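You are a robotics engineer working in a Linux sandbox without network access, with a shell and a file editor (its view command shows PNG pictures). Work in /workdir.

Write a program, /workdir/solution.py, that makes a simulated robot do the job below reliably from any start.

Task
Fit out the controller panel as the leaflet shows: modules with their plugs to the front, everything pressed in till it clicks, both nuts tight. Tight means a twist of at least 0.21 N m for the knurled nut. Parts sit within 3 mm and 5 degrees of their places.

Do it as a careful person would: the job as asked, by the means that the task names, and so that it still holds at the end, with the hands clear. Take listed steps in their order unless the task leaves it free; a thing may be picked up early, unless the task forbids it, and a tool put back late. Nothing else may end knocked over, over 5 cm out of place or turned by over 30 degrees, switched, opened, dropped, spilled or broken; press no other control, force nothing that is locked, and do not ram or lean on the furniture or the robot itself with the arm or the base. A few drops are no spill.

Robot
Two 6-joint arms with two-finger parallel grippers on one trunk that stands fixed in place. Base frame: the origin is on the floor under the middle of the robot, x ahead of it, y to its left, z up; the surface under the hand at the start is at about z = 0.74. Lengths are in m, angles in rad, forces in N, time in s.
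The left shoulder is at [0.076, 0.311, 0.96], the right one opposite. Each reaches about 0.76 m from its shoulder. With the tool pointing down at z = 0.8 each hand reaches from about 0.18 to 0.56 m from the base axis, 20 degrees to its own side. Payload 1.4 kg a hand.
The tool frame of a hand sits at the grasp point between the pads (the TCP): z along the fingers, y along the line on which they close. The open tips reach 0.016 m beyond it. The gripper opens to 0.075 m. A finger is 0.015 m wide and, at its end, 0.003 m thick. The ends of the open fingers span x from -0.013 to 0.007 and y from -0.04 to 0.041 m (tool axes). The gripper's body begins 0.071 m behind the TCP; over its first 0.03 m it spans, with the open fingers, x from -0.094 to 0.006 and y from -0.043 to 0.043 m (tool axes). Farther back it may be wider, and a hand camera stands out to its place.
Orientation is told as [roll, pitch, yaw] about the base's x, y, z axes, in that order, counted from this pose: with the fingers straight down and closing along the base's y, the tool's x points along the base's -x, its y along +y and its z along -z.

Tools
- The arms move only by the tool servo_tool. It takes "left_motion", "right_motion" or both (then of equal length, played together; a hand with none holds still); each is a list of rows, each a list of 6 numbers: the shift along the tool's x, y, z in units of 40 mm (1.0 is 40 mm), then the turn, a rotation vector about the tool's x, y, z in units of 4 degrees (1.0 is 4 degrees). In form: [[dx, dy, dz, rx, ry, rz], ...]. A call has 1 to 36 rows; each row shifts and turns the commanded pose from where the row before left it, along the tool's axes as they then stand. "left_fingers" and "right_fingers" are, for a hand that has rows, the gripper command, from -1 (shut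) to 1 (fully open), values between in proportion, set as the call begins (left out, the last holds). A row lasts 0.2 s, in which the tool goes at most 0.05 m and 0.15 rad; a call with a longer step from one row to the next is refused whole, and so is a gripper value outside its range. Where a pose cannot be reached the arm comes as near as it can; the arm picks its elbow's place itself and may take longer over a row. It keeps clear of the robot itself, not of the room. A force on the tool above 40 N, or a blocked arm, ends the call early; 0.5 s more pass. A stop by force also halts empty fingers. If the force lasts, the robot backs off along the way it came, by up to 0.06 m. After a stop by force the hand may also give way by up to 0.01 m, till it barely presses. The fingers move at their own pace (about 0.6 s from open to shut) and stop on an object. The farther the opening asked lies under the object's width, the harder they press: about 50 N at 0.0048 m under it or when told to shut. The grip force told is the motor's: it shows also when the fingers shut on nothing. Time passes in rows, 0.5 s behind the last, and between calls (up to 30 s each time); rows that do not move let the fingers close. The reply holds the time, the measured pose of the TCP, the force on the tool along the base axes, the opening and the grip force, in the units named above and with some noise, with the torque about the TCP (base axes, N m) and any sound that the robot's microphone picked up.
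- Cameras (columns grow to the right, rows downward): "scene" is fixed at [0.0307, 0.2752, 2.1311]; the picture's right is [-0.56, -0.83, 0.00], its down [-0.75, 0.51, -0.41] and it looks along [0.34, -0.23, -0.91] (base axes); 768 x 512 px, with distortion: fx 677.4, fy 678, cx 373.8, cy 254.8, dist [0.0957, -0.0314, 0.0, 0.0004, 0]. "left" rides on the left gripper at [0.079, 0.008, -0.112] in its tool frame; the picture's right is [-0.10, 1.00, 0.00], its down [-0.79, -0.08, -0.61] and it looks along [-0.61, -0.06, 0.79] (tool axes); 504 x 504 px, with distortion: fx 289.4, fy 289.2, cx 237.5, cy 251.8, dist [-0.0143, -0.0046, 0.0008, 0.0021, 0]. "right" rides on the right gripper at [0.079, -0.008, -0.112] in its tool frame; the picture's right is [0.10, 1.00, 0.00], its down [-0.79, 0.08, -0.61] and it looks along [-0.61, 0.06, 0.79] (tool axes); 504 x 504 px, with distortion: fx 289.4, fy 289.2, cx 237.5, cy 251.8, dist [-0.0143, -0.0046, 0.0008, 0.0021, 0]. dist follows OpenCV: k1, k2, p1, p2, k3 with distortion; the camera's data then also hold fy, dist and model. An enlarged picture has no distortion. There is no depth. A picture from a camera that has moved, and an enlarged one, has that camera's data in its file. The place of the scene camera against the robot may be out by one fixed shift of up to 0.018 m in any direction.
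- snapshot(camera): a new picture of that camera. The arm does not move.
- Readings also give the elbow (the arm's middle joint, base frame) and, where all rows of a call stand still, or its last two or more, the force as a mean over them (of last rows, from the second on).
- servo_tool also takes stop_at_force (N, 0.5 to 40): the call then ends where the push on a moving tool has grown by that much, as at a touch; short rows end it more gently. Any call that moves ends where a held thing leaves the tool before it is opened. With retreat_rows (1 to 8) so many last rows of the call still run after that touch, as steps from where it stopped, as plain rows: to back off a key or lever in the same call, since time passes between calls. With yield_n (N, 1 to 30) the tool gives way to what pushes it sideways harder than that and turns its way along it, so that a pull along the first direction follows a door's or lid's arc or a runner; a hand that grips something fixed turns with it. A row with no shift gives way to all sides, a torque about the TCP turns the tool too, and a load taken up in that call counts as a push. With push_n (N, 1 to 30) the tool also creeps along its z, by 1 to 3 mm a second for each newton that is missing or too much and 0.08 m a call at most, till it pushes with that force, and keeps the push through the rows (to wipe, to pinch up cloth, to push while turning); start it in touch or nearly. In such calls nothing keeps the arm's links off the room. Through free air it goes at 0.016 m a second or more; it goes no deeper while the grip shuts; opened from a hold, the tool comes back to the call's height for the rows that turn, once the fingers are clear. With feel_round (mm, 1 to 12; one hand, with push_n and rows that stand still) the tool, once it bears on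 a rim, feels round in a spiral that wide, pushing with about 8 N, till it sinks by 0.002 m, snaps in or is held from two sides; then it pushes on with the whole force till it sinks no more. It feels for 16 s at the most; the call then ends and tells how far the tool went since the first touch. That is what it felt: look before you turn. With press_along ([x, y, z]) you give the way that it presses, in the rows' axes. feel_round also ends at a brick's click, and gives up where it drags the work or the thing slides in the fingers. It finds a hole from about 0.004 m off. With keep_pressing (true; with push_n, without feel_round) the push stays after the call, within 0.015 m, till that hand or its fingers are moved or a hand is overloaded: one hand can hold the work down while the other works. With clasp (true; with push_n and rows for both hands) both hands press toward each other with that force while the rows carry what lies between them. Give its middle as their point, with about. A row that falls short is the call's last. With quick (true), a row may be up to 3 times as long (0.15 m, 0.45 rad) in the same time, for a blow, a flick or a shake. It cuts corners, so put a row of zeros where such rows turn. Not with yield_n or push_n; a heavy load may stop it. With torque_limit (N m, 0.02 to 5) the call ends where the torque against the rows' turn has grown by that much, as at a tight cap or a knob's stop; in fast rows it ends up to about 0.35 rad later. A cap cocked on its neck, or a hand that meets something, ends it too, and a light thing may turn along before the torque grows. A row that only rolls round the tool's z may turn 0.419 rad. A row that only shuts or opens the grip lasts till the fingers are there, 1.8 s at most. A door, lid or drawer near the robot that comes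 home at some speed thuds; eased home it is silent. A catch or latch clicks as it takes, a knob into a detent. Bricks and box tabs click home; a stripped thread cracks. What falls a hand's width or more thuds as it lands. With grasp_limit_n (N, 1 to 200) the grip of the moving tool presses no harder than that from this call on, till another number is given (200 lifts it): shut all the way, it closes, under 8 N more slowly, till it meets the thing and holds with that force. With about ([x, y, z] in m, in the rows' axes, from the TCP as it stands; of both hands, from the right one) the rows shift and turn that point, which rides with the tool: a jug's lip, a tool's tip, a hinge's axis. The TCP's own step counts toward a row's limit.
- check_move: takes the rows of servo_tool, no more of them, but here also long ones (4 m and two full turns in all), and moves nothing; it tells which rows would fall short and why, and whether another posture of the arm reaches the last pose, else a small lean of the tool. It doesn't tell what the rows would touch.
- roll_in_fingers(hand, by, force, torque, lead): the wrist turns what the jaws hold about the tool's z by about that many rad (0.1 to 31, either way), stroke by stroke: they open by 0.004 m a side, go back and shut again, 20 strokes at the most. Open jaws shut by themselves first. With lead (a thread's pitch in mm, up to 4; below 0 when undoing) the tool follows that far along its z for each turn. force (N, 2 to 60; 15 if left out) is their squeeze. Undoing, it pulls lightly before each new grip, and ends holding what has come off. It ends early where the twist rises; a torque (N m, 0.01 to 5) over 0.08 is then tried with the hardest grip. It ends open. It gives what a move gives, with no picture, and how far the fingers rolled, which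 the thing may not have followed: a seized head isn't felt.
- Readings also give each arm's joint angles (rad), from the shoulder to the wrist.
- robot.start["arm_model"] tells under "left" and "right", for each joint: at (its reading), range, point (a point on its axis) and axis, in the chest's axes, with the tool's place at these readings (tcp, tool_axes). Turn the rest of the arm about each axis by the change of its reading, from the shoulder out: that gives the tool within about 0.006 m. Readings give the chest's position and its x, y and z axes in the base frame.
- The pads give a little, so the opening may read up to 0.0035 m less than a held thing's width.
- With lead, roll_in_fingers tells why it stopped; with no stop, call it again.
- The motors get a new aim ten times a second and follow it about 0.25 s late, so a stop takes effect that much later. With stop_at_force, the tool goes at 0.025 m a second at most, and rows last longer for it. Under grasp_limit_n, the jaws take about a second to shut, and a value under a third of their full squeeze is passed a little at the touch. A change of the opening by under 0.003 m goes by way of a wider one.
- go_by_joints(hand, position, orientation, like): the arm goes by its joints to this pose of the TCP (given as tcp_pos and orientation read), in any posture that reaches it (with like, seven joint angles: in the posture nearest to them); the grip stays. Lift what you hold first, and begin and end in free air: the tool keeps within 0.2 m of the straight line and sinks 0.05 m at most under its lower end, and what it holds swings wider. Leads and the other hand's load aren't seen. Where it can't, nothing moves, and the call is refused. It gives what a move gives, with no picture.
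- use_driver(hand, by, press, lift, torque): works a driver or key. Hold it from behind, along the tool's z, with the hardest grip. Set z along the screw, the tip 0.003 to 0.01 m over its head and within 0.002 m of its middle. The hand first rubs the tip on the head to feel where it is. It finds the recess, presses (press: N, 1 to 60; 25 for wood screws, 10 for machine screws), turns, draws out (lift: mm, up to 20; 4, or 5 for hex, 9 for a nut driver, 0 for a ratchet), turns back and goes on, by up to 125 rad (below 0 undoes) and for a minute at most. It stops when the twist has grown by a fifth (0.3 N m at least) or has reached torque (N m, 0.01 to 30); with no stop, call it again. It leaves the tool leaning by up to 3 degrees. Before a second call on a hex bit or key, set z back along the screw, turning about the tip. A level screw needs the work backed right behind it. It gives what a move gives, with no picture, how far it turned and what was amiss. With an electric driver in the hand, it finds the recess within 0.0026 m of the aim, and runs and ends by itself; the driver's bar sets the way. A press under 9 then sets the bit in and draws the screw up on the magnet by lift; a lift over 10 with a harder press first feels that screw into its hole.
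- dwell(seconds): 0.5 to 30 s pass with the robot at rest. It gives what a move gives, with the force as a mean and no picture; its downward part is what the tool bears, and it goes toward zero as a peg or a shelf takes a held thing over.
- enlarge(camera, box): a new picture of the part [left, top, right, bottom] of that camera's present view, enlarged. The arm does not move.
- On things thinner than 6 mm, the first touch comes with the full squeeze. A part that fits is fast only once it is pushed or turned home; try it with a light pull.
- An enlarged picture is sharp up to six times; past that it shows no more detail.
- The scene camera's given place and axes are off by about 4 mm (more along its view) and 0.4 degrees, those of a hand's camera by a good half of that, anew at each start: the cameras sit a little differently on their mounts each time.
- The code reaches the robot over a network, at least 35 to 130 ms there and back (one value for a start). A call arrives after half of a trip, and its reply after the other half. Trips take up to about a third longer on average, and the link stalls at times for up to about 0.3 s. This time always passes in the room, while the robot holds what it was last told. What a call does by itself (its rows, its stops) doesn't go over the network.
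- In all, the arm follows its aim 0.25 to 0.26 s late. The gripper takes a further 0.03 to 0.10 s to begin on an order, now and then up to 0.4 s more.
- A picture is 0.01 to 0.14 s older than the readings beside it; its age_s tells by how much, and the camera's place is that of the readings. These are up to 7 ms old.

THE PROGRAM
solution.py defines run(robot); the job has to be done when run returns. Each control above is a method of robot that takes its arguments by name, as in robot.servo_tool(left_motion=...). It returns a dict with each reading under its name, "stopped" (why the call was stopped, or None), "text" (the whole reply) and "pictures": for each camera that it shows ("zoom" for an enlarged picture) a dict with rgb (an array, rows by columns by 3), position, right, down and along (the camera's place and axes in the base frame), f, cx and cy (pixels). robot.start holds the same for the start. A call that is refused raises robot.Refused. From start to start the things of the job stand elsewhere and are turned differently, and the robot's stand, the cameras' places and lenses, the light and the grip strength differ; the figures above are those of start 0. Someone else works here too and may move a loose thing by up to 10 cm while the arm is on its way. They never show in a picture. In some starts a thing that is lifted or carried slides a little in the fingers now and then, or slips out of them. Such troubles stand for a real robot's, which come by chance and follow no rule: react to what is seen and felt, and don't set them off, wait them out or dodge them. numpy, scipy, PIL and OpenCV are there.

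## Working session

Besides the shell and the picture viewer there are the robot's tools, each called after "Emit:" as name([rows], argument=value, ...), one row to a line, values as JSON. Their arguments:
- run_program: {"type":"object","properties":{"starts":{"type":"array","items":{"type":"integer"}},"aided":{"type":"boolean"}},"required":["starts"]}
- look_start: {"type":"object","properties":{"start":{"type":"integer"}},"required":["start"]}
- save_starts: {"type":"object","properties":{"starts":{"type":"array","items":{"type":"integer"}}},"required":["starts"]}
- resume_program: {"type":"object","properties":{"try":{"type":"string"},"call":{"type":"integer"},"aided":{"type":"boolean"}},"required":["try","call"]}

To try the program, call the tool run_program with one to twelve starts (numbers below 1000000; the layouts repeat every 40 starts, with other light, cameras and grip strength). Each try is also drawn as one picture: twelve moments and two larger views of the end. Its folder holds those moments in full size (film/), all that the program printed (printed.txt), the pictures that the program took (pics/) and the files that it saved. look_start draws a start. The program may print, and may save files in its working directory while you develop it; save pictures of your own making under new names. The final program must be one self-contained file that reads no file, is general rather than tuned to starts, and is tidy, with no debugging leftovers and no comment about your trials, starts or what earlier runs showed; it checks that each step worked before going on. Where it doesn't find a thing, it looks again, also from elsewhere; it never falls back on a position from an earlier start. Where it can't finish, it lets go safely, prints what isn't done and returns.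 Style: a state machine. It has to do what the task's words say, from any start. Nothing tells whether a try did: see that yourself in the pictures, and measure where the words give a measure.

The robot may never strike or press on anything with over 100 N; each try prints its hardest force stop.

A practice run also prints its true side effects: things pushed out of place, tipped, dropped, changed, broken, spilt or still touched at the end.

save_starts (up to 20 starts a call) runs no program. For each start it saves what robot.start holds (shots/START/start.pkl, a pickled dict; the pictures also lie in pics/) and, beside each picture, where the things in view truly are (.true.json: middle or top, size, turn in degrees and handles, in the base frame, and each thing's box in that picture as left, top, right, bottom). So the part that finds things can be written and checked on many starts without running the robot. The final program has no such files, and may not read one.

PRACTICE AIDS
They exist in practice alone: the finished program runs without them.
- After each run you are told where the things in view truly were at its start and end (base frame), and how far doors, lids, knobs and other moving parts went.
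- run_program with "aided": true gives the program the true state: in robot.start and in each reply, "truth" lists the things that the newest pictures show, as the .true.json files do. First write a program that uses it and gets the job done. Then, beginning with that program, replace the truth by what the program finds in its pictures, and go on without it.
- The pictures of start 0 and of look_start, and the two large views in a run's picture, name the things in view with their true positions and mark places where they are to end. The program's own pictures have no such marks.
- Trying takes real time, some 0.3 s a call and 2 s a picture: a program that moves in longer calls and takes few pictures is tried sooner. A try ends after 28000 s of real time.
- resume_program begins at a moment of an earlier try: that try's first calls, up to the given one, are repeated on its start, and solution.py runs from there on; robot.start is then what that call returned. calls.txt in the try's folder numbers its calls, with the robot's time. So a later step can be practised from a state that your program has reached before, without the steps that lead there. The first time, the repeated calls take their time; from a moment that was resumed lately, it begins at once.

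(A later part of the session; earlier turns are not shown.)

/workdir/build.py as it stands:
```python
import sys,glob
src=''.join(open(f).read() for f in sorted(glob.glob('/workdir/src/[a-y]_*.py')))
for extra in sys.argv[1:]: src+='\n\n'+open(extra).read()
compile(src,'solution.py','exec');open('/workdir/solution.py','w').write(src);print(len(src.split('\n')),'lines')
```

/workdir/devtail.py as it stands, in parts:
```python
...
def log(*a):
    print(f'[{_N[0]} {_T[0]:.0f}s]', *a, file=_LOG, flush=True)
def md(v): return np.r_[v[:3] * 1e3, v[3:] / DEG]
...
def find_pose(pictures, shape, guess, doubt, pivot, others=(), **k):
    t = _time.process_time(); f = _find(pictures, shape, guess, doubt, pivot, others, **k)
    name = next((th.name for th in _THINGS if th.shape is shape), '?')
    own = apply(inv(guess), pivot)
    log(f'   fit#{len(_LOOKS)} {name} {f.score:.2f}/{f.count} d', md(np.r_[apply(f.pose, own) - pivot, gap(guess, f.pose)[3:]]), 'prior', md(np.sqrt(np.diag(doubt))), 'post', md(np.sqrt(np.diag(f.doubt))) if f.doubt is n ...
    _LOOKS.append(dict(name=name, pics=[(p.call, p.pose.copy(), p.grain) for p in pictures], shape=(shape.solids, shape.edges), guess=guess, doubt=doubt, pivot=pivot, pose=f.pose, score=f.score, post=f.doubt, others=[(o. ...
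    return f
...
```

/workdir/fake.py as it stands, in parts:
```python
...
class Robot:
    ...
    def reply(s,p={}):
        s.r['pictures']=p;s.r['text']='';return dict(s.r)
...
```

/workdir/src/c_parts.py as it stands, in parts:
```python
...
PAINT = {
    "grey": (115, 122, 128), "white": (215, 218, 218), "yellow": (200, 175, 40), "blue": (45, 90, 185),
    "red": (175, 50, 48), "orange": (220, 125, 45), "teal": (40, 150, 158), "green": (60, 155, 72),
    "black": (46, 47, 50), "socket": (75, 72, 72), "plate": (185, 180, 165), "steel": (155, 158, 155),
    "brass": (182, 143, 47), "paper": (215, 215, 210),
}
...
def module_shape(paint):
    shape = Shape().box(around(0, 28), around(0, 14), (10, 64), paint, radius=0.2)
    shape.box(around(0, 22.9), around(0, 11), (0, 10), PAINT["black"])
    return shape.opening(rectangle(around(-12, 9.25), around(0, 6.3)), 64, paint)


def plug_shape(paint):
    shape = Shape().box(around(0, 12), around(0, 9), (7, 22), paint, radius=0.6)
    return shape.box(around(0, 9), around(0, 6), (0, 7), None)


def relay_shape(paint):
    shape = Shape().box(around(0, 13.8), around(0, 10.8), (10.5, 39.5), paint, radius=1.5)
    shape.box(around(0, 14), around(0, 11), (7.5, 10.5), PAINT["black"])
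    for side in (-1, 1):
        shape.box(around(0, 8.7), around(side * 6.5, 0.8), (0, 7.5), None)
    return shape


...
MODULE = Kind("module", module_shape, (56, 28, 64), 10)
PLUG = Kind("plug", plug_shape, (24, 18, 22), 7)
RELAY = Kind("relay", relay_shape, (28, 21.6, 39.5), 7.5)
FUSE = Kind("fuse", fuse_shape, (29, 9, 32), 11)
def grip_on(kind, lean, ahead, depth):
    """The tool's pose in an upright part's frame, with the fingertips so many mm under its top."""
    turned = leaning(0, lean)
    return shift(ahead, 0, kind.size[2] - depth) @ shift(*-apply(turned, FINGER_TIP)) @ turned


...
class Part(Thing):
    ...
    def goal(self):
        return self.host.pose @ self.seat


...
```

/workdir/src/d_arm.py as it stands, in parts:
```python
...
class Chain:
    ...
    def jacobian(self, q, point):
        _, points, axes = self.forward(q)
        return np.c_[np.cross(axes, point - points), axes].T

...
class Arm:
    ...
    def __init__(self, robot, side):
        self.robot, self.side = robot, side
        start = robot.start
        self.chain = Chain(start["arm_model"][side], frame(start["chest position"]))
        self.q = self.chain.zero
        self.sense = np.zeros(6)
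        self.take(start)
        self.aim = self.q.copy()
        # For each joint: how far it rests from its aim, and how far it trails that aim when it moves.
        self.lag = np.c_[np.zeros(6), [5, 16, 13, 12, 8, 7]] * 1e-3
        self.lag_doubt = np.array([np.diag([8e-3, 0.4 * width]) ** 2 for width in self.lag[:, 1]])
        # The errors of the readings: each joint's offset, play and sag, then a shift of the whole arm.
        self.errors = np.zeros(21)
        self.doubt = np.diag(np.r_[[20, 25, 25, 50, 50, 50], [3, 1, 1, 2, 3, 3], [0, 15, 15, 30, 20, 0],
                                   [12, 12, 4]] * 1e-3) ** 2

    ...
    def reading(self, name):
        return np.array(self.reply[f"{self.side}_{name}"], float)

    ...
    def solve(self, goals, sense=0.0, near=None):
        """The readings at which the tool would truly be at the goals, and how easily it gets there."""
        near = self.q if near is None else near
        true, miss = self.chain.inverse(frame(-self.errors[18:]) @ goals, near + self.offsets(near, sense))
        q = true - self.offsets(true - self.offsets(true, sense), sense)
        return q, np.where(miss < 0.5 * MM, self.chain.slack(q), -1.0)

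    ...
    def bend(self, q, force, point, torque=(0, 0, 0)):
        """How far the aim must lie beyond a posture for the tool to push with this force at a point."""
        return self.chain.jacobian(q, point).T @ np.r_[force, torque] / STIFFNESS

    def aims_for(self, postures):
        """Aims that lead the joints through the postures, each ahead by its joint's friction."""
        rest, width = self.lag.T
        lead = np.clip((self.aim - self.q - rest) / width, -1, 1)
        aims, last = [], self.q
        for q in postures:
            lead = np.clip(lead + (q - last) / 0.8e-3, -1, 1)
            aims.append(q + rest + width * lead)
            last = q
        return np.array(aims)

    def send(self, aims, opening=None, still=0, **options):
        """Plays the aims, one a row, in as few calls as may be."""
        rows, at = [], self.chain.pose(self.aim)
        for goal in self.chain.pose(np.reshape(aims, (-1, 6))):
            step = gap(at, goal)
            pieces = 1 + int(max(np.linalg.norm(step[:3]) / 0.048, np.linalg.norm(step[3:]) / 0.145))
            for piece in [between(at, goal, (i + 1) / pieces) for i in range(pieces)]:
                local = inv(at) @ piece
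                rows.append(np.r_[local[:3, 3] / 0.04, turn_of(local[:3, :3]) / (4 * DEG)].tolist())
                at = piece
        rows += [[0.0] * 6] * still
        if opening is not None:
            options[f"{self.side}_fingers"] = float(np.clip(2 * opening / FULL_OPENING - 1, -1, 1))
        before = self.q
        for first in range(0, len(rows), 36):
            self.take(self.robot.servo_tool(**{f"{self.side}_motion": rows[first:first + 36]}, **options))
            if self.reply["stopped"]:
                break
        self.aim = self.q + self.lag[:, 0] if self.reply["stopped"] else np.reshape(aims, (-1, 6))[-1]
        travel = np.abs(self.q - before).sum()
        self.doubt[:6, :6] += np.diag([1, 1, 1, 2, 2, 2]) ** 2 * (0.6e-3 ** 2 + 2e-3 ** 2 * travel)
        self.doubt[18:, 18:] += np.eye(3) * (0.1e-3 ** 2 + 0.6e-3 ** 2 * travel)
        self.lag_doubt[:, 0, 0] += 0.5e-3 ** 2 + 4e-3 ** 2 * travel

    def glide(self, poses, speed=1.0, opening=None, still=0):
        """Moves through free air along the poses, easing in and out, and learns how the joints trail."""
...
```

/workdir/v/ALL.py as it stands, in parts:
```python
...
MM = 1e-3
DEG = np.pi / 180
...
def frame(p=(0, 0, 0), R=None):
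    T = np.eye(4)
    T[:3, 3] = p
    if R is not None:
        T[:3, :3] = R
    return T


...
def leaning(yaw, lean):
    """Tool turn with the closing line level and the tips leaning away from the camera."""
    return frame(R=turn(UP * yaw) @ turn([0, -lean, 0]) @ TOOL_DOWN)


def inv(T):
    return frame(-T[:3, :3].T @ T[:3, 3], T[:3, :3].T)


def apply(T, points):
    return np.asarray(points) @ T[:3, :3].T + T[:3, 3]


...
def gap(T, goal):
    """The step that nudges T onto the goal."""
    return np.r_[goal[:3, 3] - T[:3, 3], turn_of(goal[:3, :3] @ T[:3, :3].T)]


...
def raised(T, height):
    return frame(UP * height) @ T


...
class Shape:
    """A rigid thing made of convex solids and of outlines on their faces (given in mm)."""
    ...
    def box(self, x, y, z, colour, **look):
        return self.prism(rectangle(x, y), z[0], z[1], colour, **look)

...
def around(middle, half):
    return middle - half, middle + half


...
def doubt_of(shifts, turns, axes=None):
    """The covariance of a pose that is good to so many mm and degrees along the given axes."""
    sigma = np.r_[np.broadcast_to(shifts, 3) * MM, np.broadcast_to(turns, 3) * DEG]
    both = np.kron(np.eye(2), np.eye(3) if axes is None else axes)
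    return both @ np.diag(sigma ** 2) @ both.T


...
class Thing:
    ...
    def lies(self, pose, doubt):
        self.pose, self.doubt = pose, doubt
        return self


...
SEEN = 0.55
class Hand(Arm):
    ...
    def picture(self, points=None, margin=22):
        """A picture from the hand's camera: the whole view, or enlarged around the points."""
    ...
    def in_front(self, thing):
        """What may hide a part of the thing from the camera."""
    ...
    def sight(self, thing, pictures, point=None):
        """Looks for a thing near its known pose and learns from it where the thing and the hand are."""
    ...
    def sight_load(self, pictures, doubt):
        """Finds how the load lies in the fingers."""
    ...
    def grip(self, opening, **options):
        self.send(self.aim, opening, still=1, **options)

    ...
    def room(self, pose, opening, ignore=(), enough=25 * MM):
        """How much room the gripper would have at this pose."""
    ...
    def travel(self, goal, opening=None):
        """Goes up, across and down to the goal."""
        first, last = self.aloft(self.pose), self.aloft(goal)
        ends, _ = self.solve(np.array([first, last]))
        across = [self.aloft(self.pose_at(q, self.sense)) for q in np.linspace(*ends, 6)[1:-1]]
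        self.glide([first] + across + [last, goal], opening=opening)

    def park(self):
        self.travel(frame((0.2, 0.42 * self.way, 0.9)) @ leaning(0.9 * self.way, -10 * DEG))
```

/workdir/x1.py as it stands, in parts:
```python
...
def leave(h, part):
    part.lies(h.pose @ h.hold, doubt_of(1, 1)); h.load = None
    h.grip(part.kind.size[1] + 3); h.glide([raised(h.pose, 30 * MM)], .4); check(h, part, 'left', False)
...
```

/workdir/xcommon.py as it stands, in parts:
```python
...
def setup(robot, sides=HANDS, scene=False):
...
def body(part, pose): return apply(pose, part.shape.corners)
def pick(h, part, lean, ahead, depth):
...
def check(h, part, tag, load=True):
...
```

View /workdir/v/a.png

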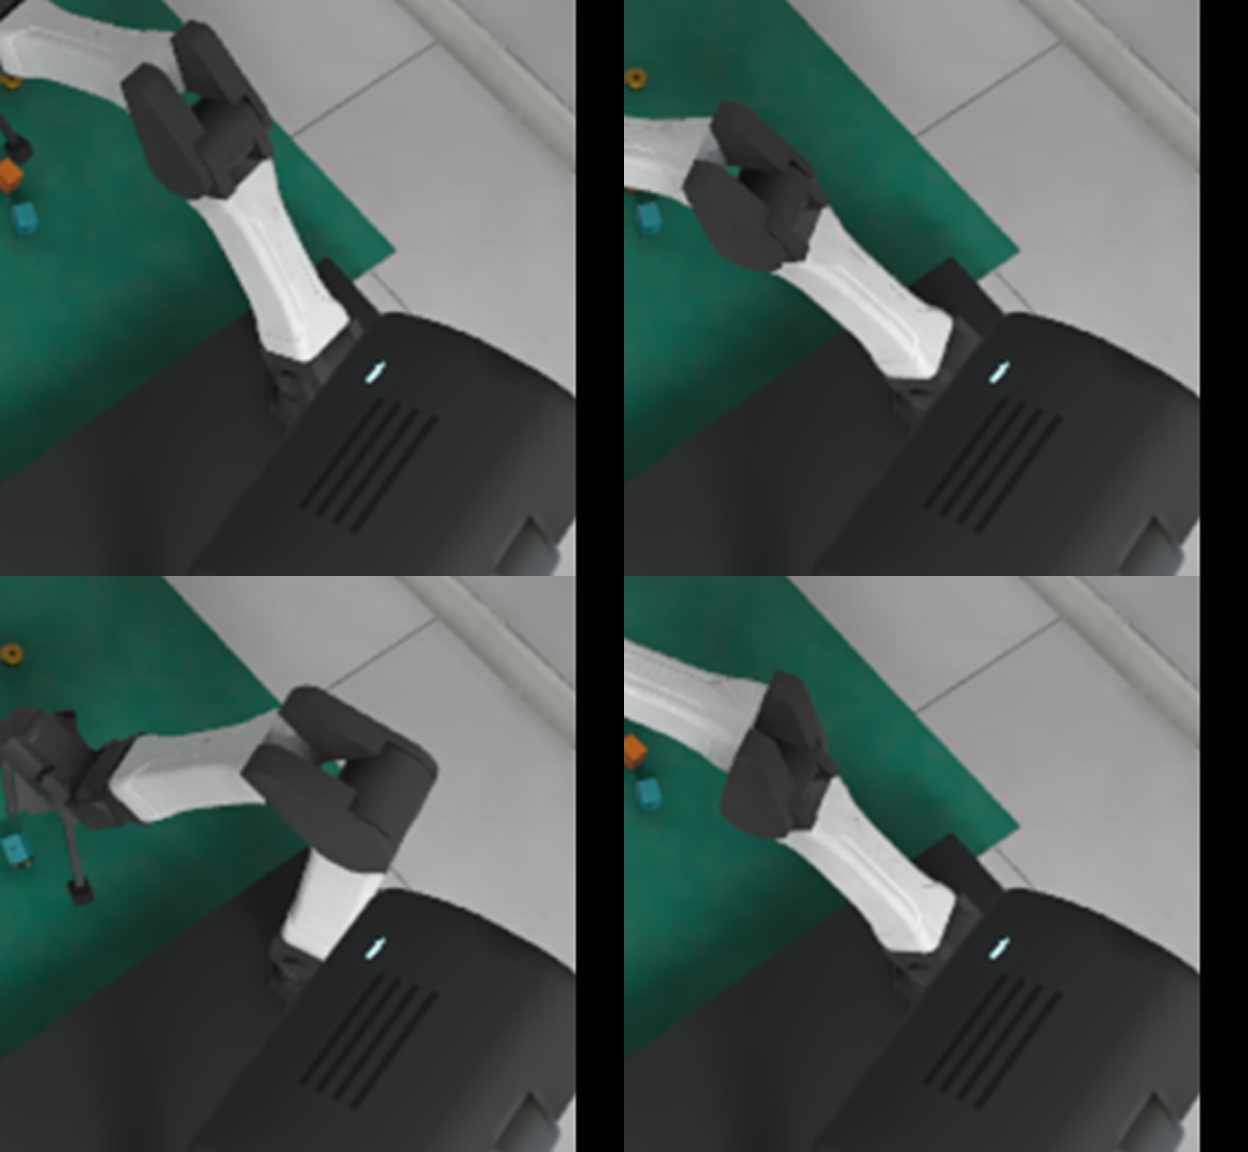

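```bash
cd /workdir && python - <<'E'
import re
s=open('src/d_arm.py').read()
s=s.replace('''self.aim = self.q + self.lag[:, 0] if self.reply["stopped"]''','''self.aim = self.q.copy() if self.reply["stopped"]''')
s=s.replace("[3, 1, 1, 2, 3, 3]","[4, 1.5, 1.5, 2, 3, 3]")
s=s.replace("lead = np.clip(lead + (q - last) / 0.8e-3, -1, 1)","lead = np.clip(lead + (q - last) / 3e-3, -1, 1)")
s=s.replace("[5, 16, 13, 12, 8, 7]","[5, 14, 10, 9, 7, 6]")
open('src/d_arm.py','w').write(s)
s=open('src/c_parts.py').read()
s=s.replace('''    shape = Shape().box(around(0, 12), around(0, 9), (7, 22), paint, radius=0.6)
    return shape.box(around(0, 9), around(0, 6), (0, 7), None)''','''    shape = Shape().box(around(0, 12), around(0, 9), (6, 22), paint, radius=1.2)
    return shape.box(around(0, 8.5), around(0, 6), (0, 6), PAINT["black"])''')
s=s.replace('''    shape = Shape().box(around(0, 13.8), around(0, 10.8), (10.5, 39.5), paint, radius=1.5)
    shape.box(around(0, 14), around(0, 11), (7.5, 10.5), PAINT["black"])
    for side in (-1, 1):
        shape.box(around(0, 8.7), around(side * 6.5, 0.8), (0, 7.5), None)''','''    shape = Shape().box(around(0, 13.8), around(0, 11), (8.4, 39.5), paint, radius=1.9)
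    shape.box(around(0, 14), around(0, 11), (6, 8.4), PAINT["black"])
    for side in (-1, 1):
        shape.box(around(0, 8.5), around(side * 6.5, 0.8), (0, 6), None)''')
s=s.replace("(24, 18, 22), 7)","(24, 18, 22), 6)").replace("(28, 21.6, 39.5), 7.5)","(28, 22, 39.5), 6)").replace("around(-12, 9.25), around(0, 6.3)","around(-12, 8.8), around(0, 6.25)")
open('src/c_parts.py','w').write(s)
E
cat > x2.py <<'E'
RNG = np.random.default_rng()
def rel(h, part):
    """part relative to its goal, from one picture, without touching the arm's error estimate"""
    pose = h.pose
    pics = [h.picture(np.vstack([body(part, pose @ h.hold), body(part, part.goal)]), 40)]
    host = part.host; pt = part.goal[:3, 3]
    f = find_pose(pics, host.shape, host.pose, doubt_of(2, .6), pt, h.in_front(host))
    if f.score < SEEN or not h.sight_load(pics, doubt_of(.7, .7)): log('rel failed'); return None
    return gap(f.pose @ part.seat, pose @ h.hold)
def probe(h, part):
    f = part.kind.foot; step = RNG.choice([3, 6]); n = 5 if step == 3 else 4
    h.travel(raised(part.goal, (f + 30) * MM) @ inv(h.hold)); h.send(h.aim, still=2)
    h.sight(part.host if not part.host.loose else part.host.host, [h.picture()], part.goal[:3, 3])
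    h.glide([raised(part.goal, (f + 15) * MM) @ inv(h.hold)], .3); check(h, part, 'hover')
    heights = f - 2 + step * np.arange(n + 1)[::-1]
    Q, _ = h.solve(np.array([raised(part.goal, z * MM) @ inv(h.hold) for z in heights]))
    foot = raised(part.goal, f * MM)[:3, 3]
    J = h.chain.jacobian(Q[-1], foot)
    way = np.sign(Q[-1] - Q[0]); way[[0, 4, 5]] = np.sign(J[1, [0, 4, 5]])
    rest, width = h.lag.T.copy()
    delta = rest + width * way
    swing = way * (2 * width + np.array([8, 0, 0, 0, 8, 8]) * 1e-3)
    B = h.bend(Q[-1], (0, 0, -1), foot)
    log('step', step, 'way', way, 'delta', delta * 1e3, 'B', B * 1e3)
    for k in range(16):
        want = np.zeros(6)
        if k < 4: want[:2] = 2.5 * MM, -2.5 * MM
        elif k < 11: want[:2] = RNG.normal(0, .6 * MM, 2)
        d = delta + np.linalg.solve(J, want)
        up = [h.q + rest, (h.q + Q[0]) / 2 + d - swing * [.6, 1, 1, 1, .6, .6], Q[0] + d - swing, Q[0] + d - swing, Q[0] + d - swing / 3]
        h.send(up[k == 0:] + list(Q + d) + [Q[-1] + d + B * 1.5, Q[-1] + d + B * 3])
        z0 = (h.pose @ h.hold)[2, 3]; F0 = h.reading('wrist_force')
        e = rel(h, part)
        if e is None: continue
        z1 = []
        for F in (7,):
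            h.send([Q[-1] + d + B * (F - 2), Q[-1] + d + B * F]); z1.append((h.pose @ h.hold)[2, 3] - z0)
        log('PECK', part.kind.name, step, k, 'want', want[:2] * 1e3, 'seen', md(e), 'sink7', np.array(z1) * 1e3, 'F', F0, h.reading('wrist_force'), 'lag', (h.aim - h.q - 7 * B) * 1e3)
        inside = e[2] + z1[0] < (f - 2.5) * MM
        if h.reply.get('heard') or (k >= 10 and inside): break
        if not inside:
            miss = e - want; miss[2] = 0
            delta -= np.linalg.solve(J, miss) * (1 if k == 0 else .6)
    if inside:
        for F in (7, 10, 13, 16, 19, 22, 25, 28):
            q, _ = h.solve(np.array([raised(part.goal, max(0, e[2] - 4 * MM)) @ inv(h.hold)]))
            a = q[0] + delta
            h.send([a + B * (F - 1.5), a + B * F]); r = h.reply
            e2 = rel(h, part); e = e if e2 is None else e2
            log('PRESS', part.kind.name, F, 'seen', md(e), 'read', md(gap(part.goal, h.pose @ h.hold)), 'F', h.reading('wrist_force'), r.get('heard'))
            if r.get('heard') or r['stopped']: break
    h.send([(h.aim + h.q + rest) / 2, h.q + rest]); check(h, part, 'relaxed')
    return inside
def run(robot):
    panel, parts, H = setup(robot)
    L, R = H['left'], H['right']
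    relays = sorted(parts[10:14], key=lambda p: p.pose is None or -min(R.room(p.pose @ grip_on(RELAY, 40 * DEG, 0, 13), 36, [p]), R.solve((p.pose @ grip_on(RELAY, 40 * DEG, 0, 13))[None])[1][0] / 5))
    relay = relays[0]; relay.seat = parts[12].seat
    for h, part, lean, ahead, depth in ((R, parts[14], 25, 0, 14), (R, relay, 40, 0, 13), (L, parts[0], 40, 0, 8), (L, parts[5], 40, 0, 11)):
        log('=====', part.name)
        if part.pose is None or (part is parts[5] and not ok): continue
        ok = False
        if pick(h, part, lean, ahead, depth):
            ok = probe(h, part); leave(h, part)
        if part is relay: h.park()
    L.travel(frame((.42, .1, .9)) @ leaning(0, 20 * DEG))
    R.travel(frame((.36, -.16, .93)) @ leaning(80 * DEG, 45 * DEG)); R.send(R.aim, still=2); R.picture()
    R.picture(apply(L.pose, np.array([[.1, 0, -.14], [0, 0, .02], [-.09, 0, -.1]])))
    R.park(); L.park()
E
python build.py xcommon.py x2.py devtail.py && python fake.py
```

```text
1138 lines
Traceback (most recent call last):
  File "solution.py", line 1135, in run
    try: _run(Spy(robot))
         ~~~~^^^^^^^^^^^^
  File "solution.py", line 1080, in run
    ok = probe(h, part); leave(h, part)
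                         ^^^^^
NameError: name 'leave' is not defined. Did you mean: 'lean'?

                         ^^^^^
NameError: name 'leave' is not defined. Did you mean: 'lean'?
```

```bash
cd /workdir && cat >> xcommon.py <<'E'
def leave(h, part):
    part.lies(h.pose @ h.hold, doubt_of(1, 1)); h.load = None
    h.grip(part.kind.size[1] + 4); h.glide([raised(h.pose, 30 * MM)], .4); check(h, part, 'left', False)
E
python build.py xcommon.py x2.py devtail.py && python fake.py
```

```text
1141 lines
[301 335s]    fit#201 grey module 1.00/100 d [0. 0. 0. 0. 0. 0.] prior [0.6 0.5 0.4 0.1 0.1 0.2] post [0.2 0.2 0.1 0.  0.  0. ] 0.0s
[301 335s]    fit#202 grey plug 1.00/100 d [0. 0. 0. 0. 0. 0.] prior [1.1 1.  1.  1.  1.  1. ] post [0.3 0.3 0.3 0.3 0.3 0.3] 0.0s
[301 335s] left part-goal read None seen [-26.5   0.4 -67.8  -1.5   2.4   1.6] F [ 0.1 -0.3 -0.3] op 22.0
```

Emit:
run_program(starts=[0,1,3,5,6,10], aided=true)

```text
start 0: the program ran to its end; ended at 388 s after 273 calls; force stops 0; side effects: none; picture: runs/009_start0/film.png
truly, at the start (base frame, m): hold-down bar middle [0.667, -0.255, 0.754], turned -88.0 degrees; power module middle [0.552, 0.254, 0.772], turned -73.0 degrees; processor module middle [0.749, 0.301, 0.772], turned -110.0 degrees; safety module middle [0.672, 0.421, 0.772], turned -97.0 degrees; input module middle [0.653, 0.296, 0.772], turned -75.0 degrees; output module middle [0.612, 0.355, 0.772], turned -103.0 degrees; terminal plug middle [0.48, 0.363, 0.754], turned -90.0 degrees; terminal plug middle [0.48, 0.287, 0.754], turned -90.0 degrees; terminal plug middle [0.48, 0.401, 0.754], turned -90.0 degrees; terminal plug middle [0.48, 0.325, 0.754], turned -90.0 degrees; terminal plug middle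 [0.48, 0.249, 0.754], turned -90.0 degrees; plug-in relay middle [0.459, -0.154, 0.76], turned -67.0 degrees; plug-in relay middle [0.382, -0.127, 0.76], turned -108.0 degrees; plug-in relay middle [0.455, -0.246, 0.76], turned -84.0 degrees; plug-in relay middle [0.4, -0.228, 0.76], turned -112.0 degrees; blade fuse middle [0.565, -0.225, 0.759], turned -90.0 degrees
truly, at the end (base frame, m): hold-down bar middle [0.667, -0.255, 0.754], turned -88.0 degrees; power module middle [0.617, 0.092, 0.779], turned -90.0 degrees; processor module middle [0.749, 0.301, 0.772], turned -110.0 degrees; safety module middle [0.672, 0.421, 0.772], turned -97.0 degrees; input module middle [0.653, 0.296, 0.772], turned -75.0 degrees; output module middle [0.612, 0.355, 0.772], turned -103.0 degrees; terminal plug middle [0.603, 0.091, 0.82], turned -90.0 degrees; terminal plug middle [0.48, 0.287, 0.754], turned -90.0 degrees; terminal plug middle [0.48, 0.401, 0.754], turned -90.0 degrees; terminal plug middle [0.48, 0.325, 0.754], turned -90.0 degrees; terminal plug middle [0.48, 0.249, 0.754], turned -90.0 degrees; plug-in relay middle [0.459, -0.154, 0.76], turned -67.0 degrees; plug-in relay middle [0.527, 0.066, 0.774], turned -90.0 degrees; plug-in relay middle [0.455, -0.246, 0.76], turned -84.0 degrees; plug-in relay middle [0.4, -0.228, 0.76], turned -112.0 degrees; blade fuse middle [0.527, -0.042, 0.767], turned -90.0 degrees

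start 1: the program ran to its end; ended at 223 s after 162 calls; force stops 1, the hardest at 40 N; side effects: none; picture: runs/009_start1/film.png
truly, at the start (base frame, m): hold-down bar middle [0.671, -0.246, 0.751], turned -128.0 degrees; power module middle [0.563, 0.234, 0.772], turned -113.0 degrees; processor module middle [0.645, 0.38, 0.772], turned -77.0 degrees; safety module middle [0.564, 0.386, 0.772], turned -81.0 degrees; input module middle [0.665, 0.291, 0.772], turned -71.0 degrees; output module middle [0.672, 0.228, 0.772], turned -113.0 degrees; terminal plug middle [0.48, 0.363, 0.754], turned -90.0 degrees; terminal plug middle [0.48, 0.401, 0.754], turned -90.0 degrees; terminal plug middle [0.48, 0.325, 0.754], turned -90.0 degrees; plug-in relay middle [0.458, -0.147, 0.76], turned -67.0 degrees; plug-in relay middle [0.361, -0.141, 0.76], turned -77.0 degrees; plug-in relay middle [0.43, -0.321, 0.76], turned -114.0 degrees; plug-in relay middle [0.508, -0.332, 0.76], turned -48.0 degrees; blade fuse middle [0.565, -0.225, 0.759], turned -90.0 degrees; blade fuse middle [0.565, -0.263, 0.759], turned -90.0 degrees; blade fuse middle [0.565, -0.187, 0.759], turned -90.0 degrees
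truly, at the end (base frame, m): hold-down bar middle [0.671, -0.246, 0.751], turned -128.0 degrees; power module middle [0.554, 0.234, 0.772], turned -113.0 degrees; processor module middle [0.645, 0.38, 0.772], turned -77.0 degrees; safety module middle [0.564, 0.386, 0.772], turned -81.0 degrees; input module middle [0.665, 0.291, 0.772], turned -71.0 degrees; output module middle [0.672, 0.228, 0.772], turned -113.0 degrees; terminal plug middle [0.48, 0.363, 0.754], turned -90.0 degrees; terminal plug middle [0.48, 0.287, 0.754], turned -90.0 degrees; terminal plug middle [0.48, 0.401, 0.754], turned -90.0 degrees; terminal plug middle [0.48, 0.325, 0.754], turned -90.0 degrees; terminal plug middle [0.48, 0.249, 0.754], turned -90.0 degrees; plug-in relay middle [0.527, 0.066, 0.774], turned -90.0 degrees; plug-in relay middle [0.361, -0.141, 0.76], turned -77.0 degrees; plug-in relay middle [0.43, -0.321, 0.76], turned -114.0 degrees; plug-in relay middle [0.508, -0.332, 0.76], turned -48.0 degrees; blade fuse middle [0.527, -0.042, 0.767], turned -90.0 degrees

start 3: the program ran to its end; ended at 382 s after 283 calls; force stops 2, the hardest at 40 N; side effects: none; picture: runs/009_start3/film.png
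truly, at the start (base frame, m): hold-down bar middle [0.678, -0.272, 0.754], turned -79.0 degrees; power module middle [0.587, 0.26, 0.772], turned -81.0 degrees; processor module middle [0.763, 0.285, 0.772], turned -108.0 degrees; safety module middle [0.645, 0.348, 0.772], turned -90.0 degrees; input module middle [0.679, 0.294, 0.772], turned -73.0 degrees; output module middle [0.558, 0.344, 0.772], turned -89.0 degrees; terminal plug middle [0.48, 0.363, 0.754], turned -90.0 degrees; terminal plug middle [0.48, 0.287, 0.754], turned -90.0 degrees; terminal plug middle [0.48, 0.401, 0.754], turned -90.0 degrees; terminal plug middle [0.48, 0.325, 0.754], turned -90.0 degrees; terminal plug middle [0.48, 0.249, 0.754], turned -90.0 degrees; plug-in relay middle [0.447, -0.119, 0.76], turned -132.0 degrees; plug-in relay middle [0.414, -0.23, 0.76], turned -100.0 degrees; plug-in relay middle [0.493, -0.257, 0.76], turned -119.0 degrees; plug-in relay middle [0.491, -0.367, 0.76], turned -49.0 degrees; blade fuse middle [0.565, -0.225, 0.759], turned -90.0 degrees
truly, at the end (base frame, m): hold-down bar middle [0.678, -0.272, 0.754], turned -79.0 degrees; power module middle [0.617, 0.091, 0.779], turned -90.0 degrees; processor module middle [0.763, 0.285, 0.772], turned -108.0 degrees; safety module middle [0.645, 0.348, 0.772], turned -90.0 degrees; input module middle [0.679, 0.294, 0.772], turned -73.0 degrees; output module middle [0.558, 0.344, 0.772], turned -89.0 degrees; terminal plug middle [0.603, 0.091, 0.82], turned -90.0 degrees; terminal plug middle [0.48, 0.287, 0.754], turned -90.0 degrees; terminal plug middle [0.48, 0.401, 0.754], turned -90.0 degrees; terminal plug middle [0.48, 0.325, 0.754], turned -90.0 degrees; terminal plug middle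 [0.48, 0.249, 0.754], turned -90.0 degrees; plug-in relay middle [0.527, 0.066, 0.774], turned -89.0 degrees; plug-in relay middle [0.414, -0.23, 0.76], turned -100.0 degrees; plug-in relay middle [0.493, -0.257, 0.76], turned -119.0 degrees; plug-in relay middle [0.491, -0.367, 0.76], turned -49.0 degrees; blade fuse middle [0.527, -0.042, 0.767], turned -90.0 degrees

start 5: the program ran to its end; ended at 235 s after 166 calls; force stops 0; side effects: none; picture: runs/009_start5/film.png
truly, at the start (base frame, m): hold-down bar middle [0.667, -0.255, 0.754], turned -87.0 degrees; power module middle [0.557, 0.247, 0.772], turned -106.0 degrees; processor module middle [0.659, 0.318, 0.772], turned -86.0 degrees; safety module middle [0.579, 0.42, 0.772], turned -51.0 degrees; input module middle [0.648, 0.234, 0.772], turned -93.0 degrees; output module middle [0.563, 0.31, 0.772], turned -98.0 degrees; terminal plug middle [0.48, 0.363, 0.754], turned -90.0 degrees; terminal plug middle [0.48, 0.287, 0.754], turned -90.0 degrees; terminal plug middle [0.48, 0.401, 0.754], turned -90.0 degrees; terminal plug middle [0.48, 0.325, 0.754], turned -90.0 degrees; terminal plug middle [0.48, 0.249, 0.754], turned -90.0 degrees; plug-in relay middle [0.455, -0.176, 0.76], turned -74.0 degrees; plug-in relay middle [0.418, -0.13, 0.76], turned -104.0 degrees; plug-in relay middle [0.44, -0.264, 0.76], turned -86.0 degrees; plug-in relay middle [0.393, -0.215, 0.76], turned -89.0 degrees; blade fuse middle [0.565, -0.225, 0.759], turned -90.0 degrees
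truly, at the end (base frame, m): hold-down bar middle [0.667, -0.255, 0.754], turned -87.0 degrees; power module middle [0.546, 0.245, 0.772], turned -106.0 degrees; processor module middle [0.659, 0.318, 0.772], turned -86.0 degrees; safety module middle [0.579, 0.42, 0.772], turned -51.0 degrees; input module middle [0.648, 0.234, 0.772], turned -93.0 degrees; output module middle [0.563, 0.31, 0.772], turned -98.0 degrees; terminal plug middle [0.48, 0.363, 0.754], turned -90.0 degrees; terminal plug middle [0.48, 0.287, 0.754], turned -90.0 degrees; terminal plug middle [0.48, 0.401, 0.754], turned -90.0 degrees; terminal plug middle [0.48, 0.325, 0.754], turned -90.0 degrees; terminal plug middle [0.48, 0.249, 0.754], turned -90.0 degrees; plug-in relay middle [0.455, -0.176, 0.76], turned -74.0 degrees; plug-in relay middle [0.418, -0.13, 0.76], turned -104.0 degrees; plug-in relay middle [0.44, -0.264, 0.76], turned -86.0 degrees; plug-in relay middle [0.527, 0.066, 0.774], turned -90.0 degrees; blade fuse middle [0.527, -0.042, 0.767], turned -90.0 degrees

start 6: the program ran to its end; ended at 366 s after 268 calls; force stops 1, the hardest at 40 N; side effects: none; picture: runs/009_start6/film.png
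truly, at the start (base frame, m): hold-down bar middle [0.643, -0.232, 0.754], turned -91.0 degrees; power module middle [0.559, 0.252, 0.772], turned -83.0 degrees; processor module middle [0.68, 0.372, 0.772], turned -87.0 degrees; safety module middle [0.574, 0.392, 0.772], turned -82.0 degrees; input module middle [0.687, 0.291, 0.772], turned -82.0 degrees; output module middle [0.586, 0.326, 0.772], turned -79.0 degrees; terminal plug middle [0.48, 0.363, 0.754], turned -90.0 degrees; terminal plug middle [0.48, 0.287, 0.754], turned -90.0 degrees; terminal plug middle [0.48, 0.401, 0.754], turned -90.0 degrees; terminal plug middle [0.48, 0.325, 0.754], turned -90.0 degrees; terminal plug middle [0.48, 0.249, 0.754], turned -90.0 degrees; plug-in relay middle [0.367, -0.109, 0.76], turned -88.0 degrees; plug-in relay middle [0.517, -0.166, 0.76], turned -79.0 degrees; plug-in relay middle [0.479, -0.241, 0.76], turned -89.0 degrees; plug-in relay middle [0.473, -0.347, 0.76], turned -92.0 degrees; blade fuse middle [0.565, -0.225, 0.759], turned -90.0 degrees
truly, at the end (base frame, m): hold-down bar middle [0.643, -0.232, 0.754], turned -91.0 degrees; power module middle [0.617, 0.092, 0.779], turned -90.0 degrees; processor module middle [0.68, 0.372, 0.772], turned -87.0 degrees; safety module middle [0.574, 0.392, 0.772], turned -82.0 degrees; input module middle [0.687, 0.291, 0.772], turned -82.0 degrees; output module middle [0.586, 0.326, 0.772], turned -79.0 degrees; terminal plug middle [0.606, 0.092, 0.816], turned -91.0 degrees; terminal plug middle [0.48, 0.287, 0.754], turned -90.0 degrees; terminal plug middle [0.48, 0.401, 0.754], turned -90.0 degrees; terminal plug middle [0.48, 0.325, 0.754], turned -90.0 degrees; terminal plug middle [0.48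, 0.249, 0.754], turned -90.0 degrees; plug-in relay middle [0.527, 0.066, 0.774], turned -90.0 degrees; plug-in relay middle [0.517, -0.166, 0.76], turned -79.0 degrees; plug-in relay middle [0.479, -0.241, 0.76], turned -89.0 degrees; plug-in relay middle [0.473, -0.347, 0.76], turned -92.0 degrees; blade fuse middle [0.527, -0.042, 0.767], turned -90.0 degrees

start 10: the program ran to its end; ended at 362 s after 269 calls; force stops 0; side effects: none; picture: runs/009_start10/film.png
truly, at the start (base frame, m): hold-down bar middle [0.697, -0.254, 0.749], turned -83.0 degrees; power module middle [0.55, 0.241, 0.772], turned -108.0 degrees; processor module middle [0.69, 0.374, 0.772], turned -77.0 degrees; safety module middle [0.564, 0.387, 0.772], turned -82.0 degrees; input module middle [0.69, 0.257, 0.772], turned -69.0 degrees; output module middle [0.539, 0.323, 0.772], turned -111.0 degrees; terminal plug middle [0.48, 0.363, 0.754], turned -90.0 degrees; terminal plug middle [0.48, 0.287, 0.754], turned -90.0 degrees; terminal plug middle [0.48, 0.401, 0.754], turned -90.0 degrees; terminal plug middle [0.48, 0.325, 0.754], turned -90.0 degrees; terminal plug middle [0.48, 0.249, 0.754], turned -90.0 degrees; plug-in relay middle [0.427, -0.157, 0.76], turned -90.0 degrees; plug-in relay middle [0.387, -0.112, 0.76], turned -77.0 degrees; plug-in relay middle [0.413, -0.295, 0.76], turned -79.0 degrees; plug-in relay middle [0.46, -0.331, 0.76], turned -96.0 degrees; blade fuse middle [0.565, -0.225, 0.759], turned -90.0 degrees
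truly, at the end (base frame, m): hold-down bar middle [0.697, -0.254, 0.749], turned -83.0 degrees; power module middle [0.617, 0.092, 0.779], turned -90.0 degrees; processor module middle [0.69, 0.374, 0.772], turned -77.0 degrees; safety module middle [0.564, 0.387, 0.772], turned -82.0 degrees; input module middle [0.69, 0.257, 0.772], turned -69.0 degrees; output module middle [0.539, 0.323, 0.772], turned -111.0 degrees; terminal plug middle [0.605, 0.093, 0.817], turned -93.0 degrees; terminal plug middle [0.48, 0.287, 0.754], turned -90.0 degrees; terminal plug middle [0.48, 0.401, 0.754], turned -90.0 degrees; terminal plug middle [0.48, 0.325, 0.754], turned -90.0 degrees; terminal plug middle [0.48, 0.249, 0.754], turned -90.0 degrees; plug-in relay middle [0.427, -0.157, 0.76], turned -90.0 degrees; plug-in relay middle [0.387, -0.112, 0.76], turned -77.0 degrees; plug-in relay middle [0.527, 0.066, 0.774], turned -90.0 degrees; plug-in relay middle [0.46, -0.331, 0.76], turned -96.0 degrees; blade fuse middle [0.527, -0.042, 0.767], turned -90.0 degrees
```

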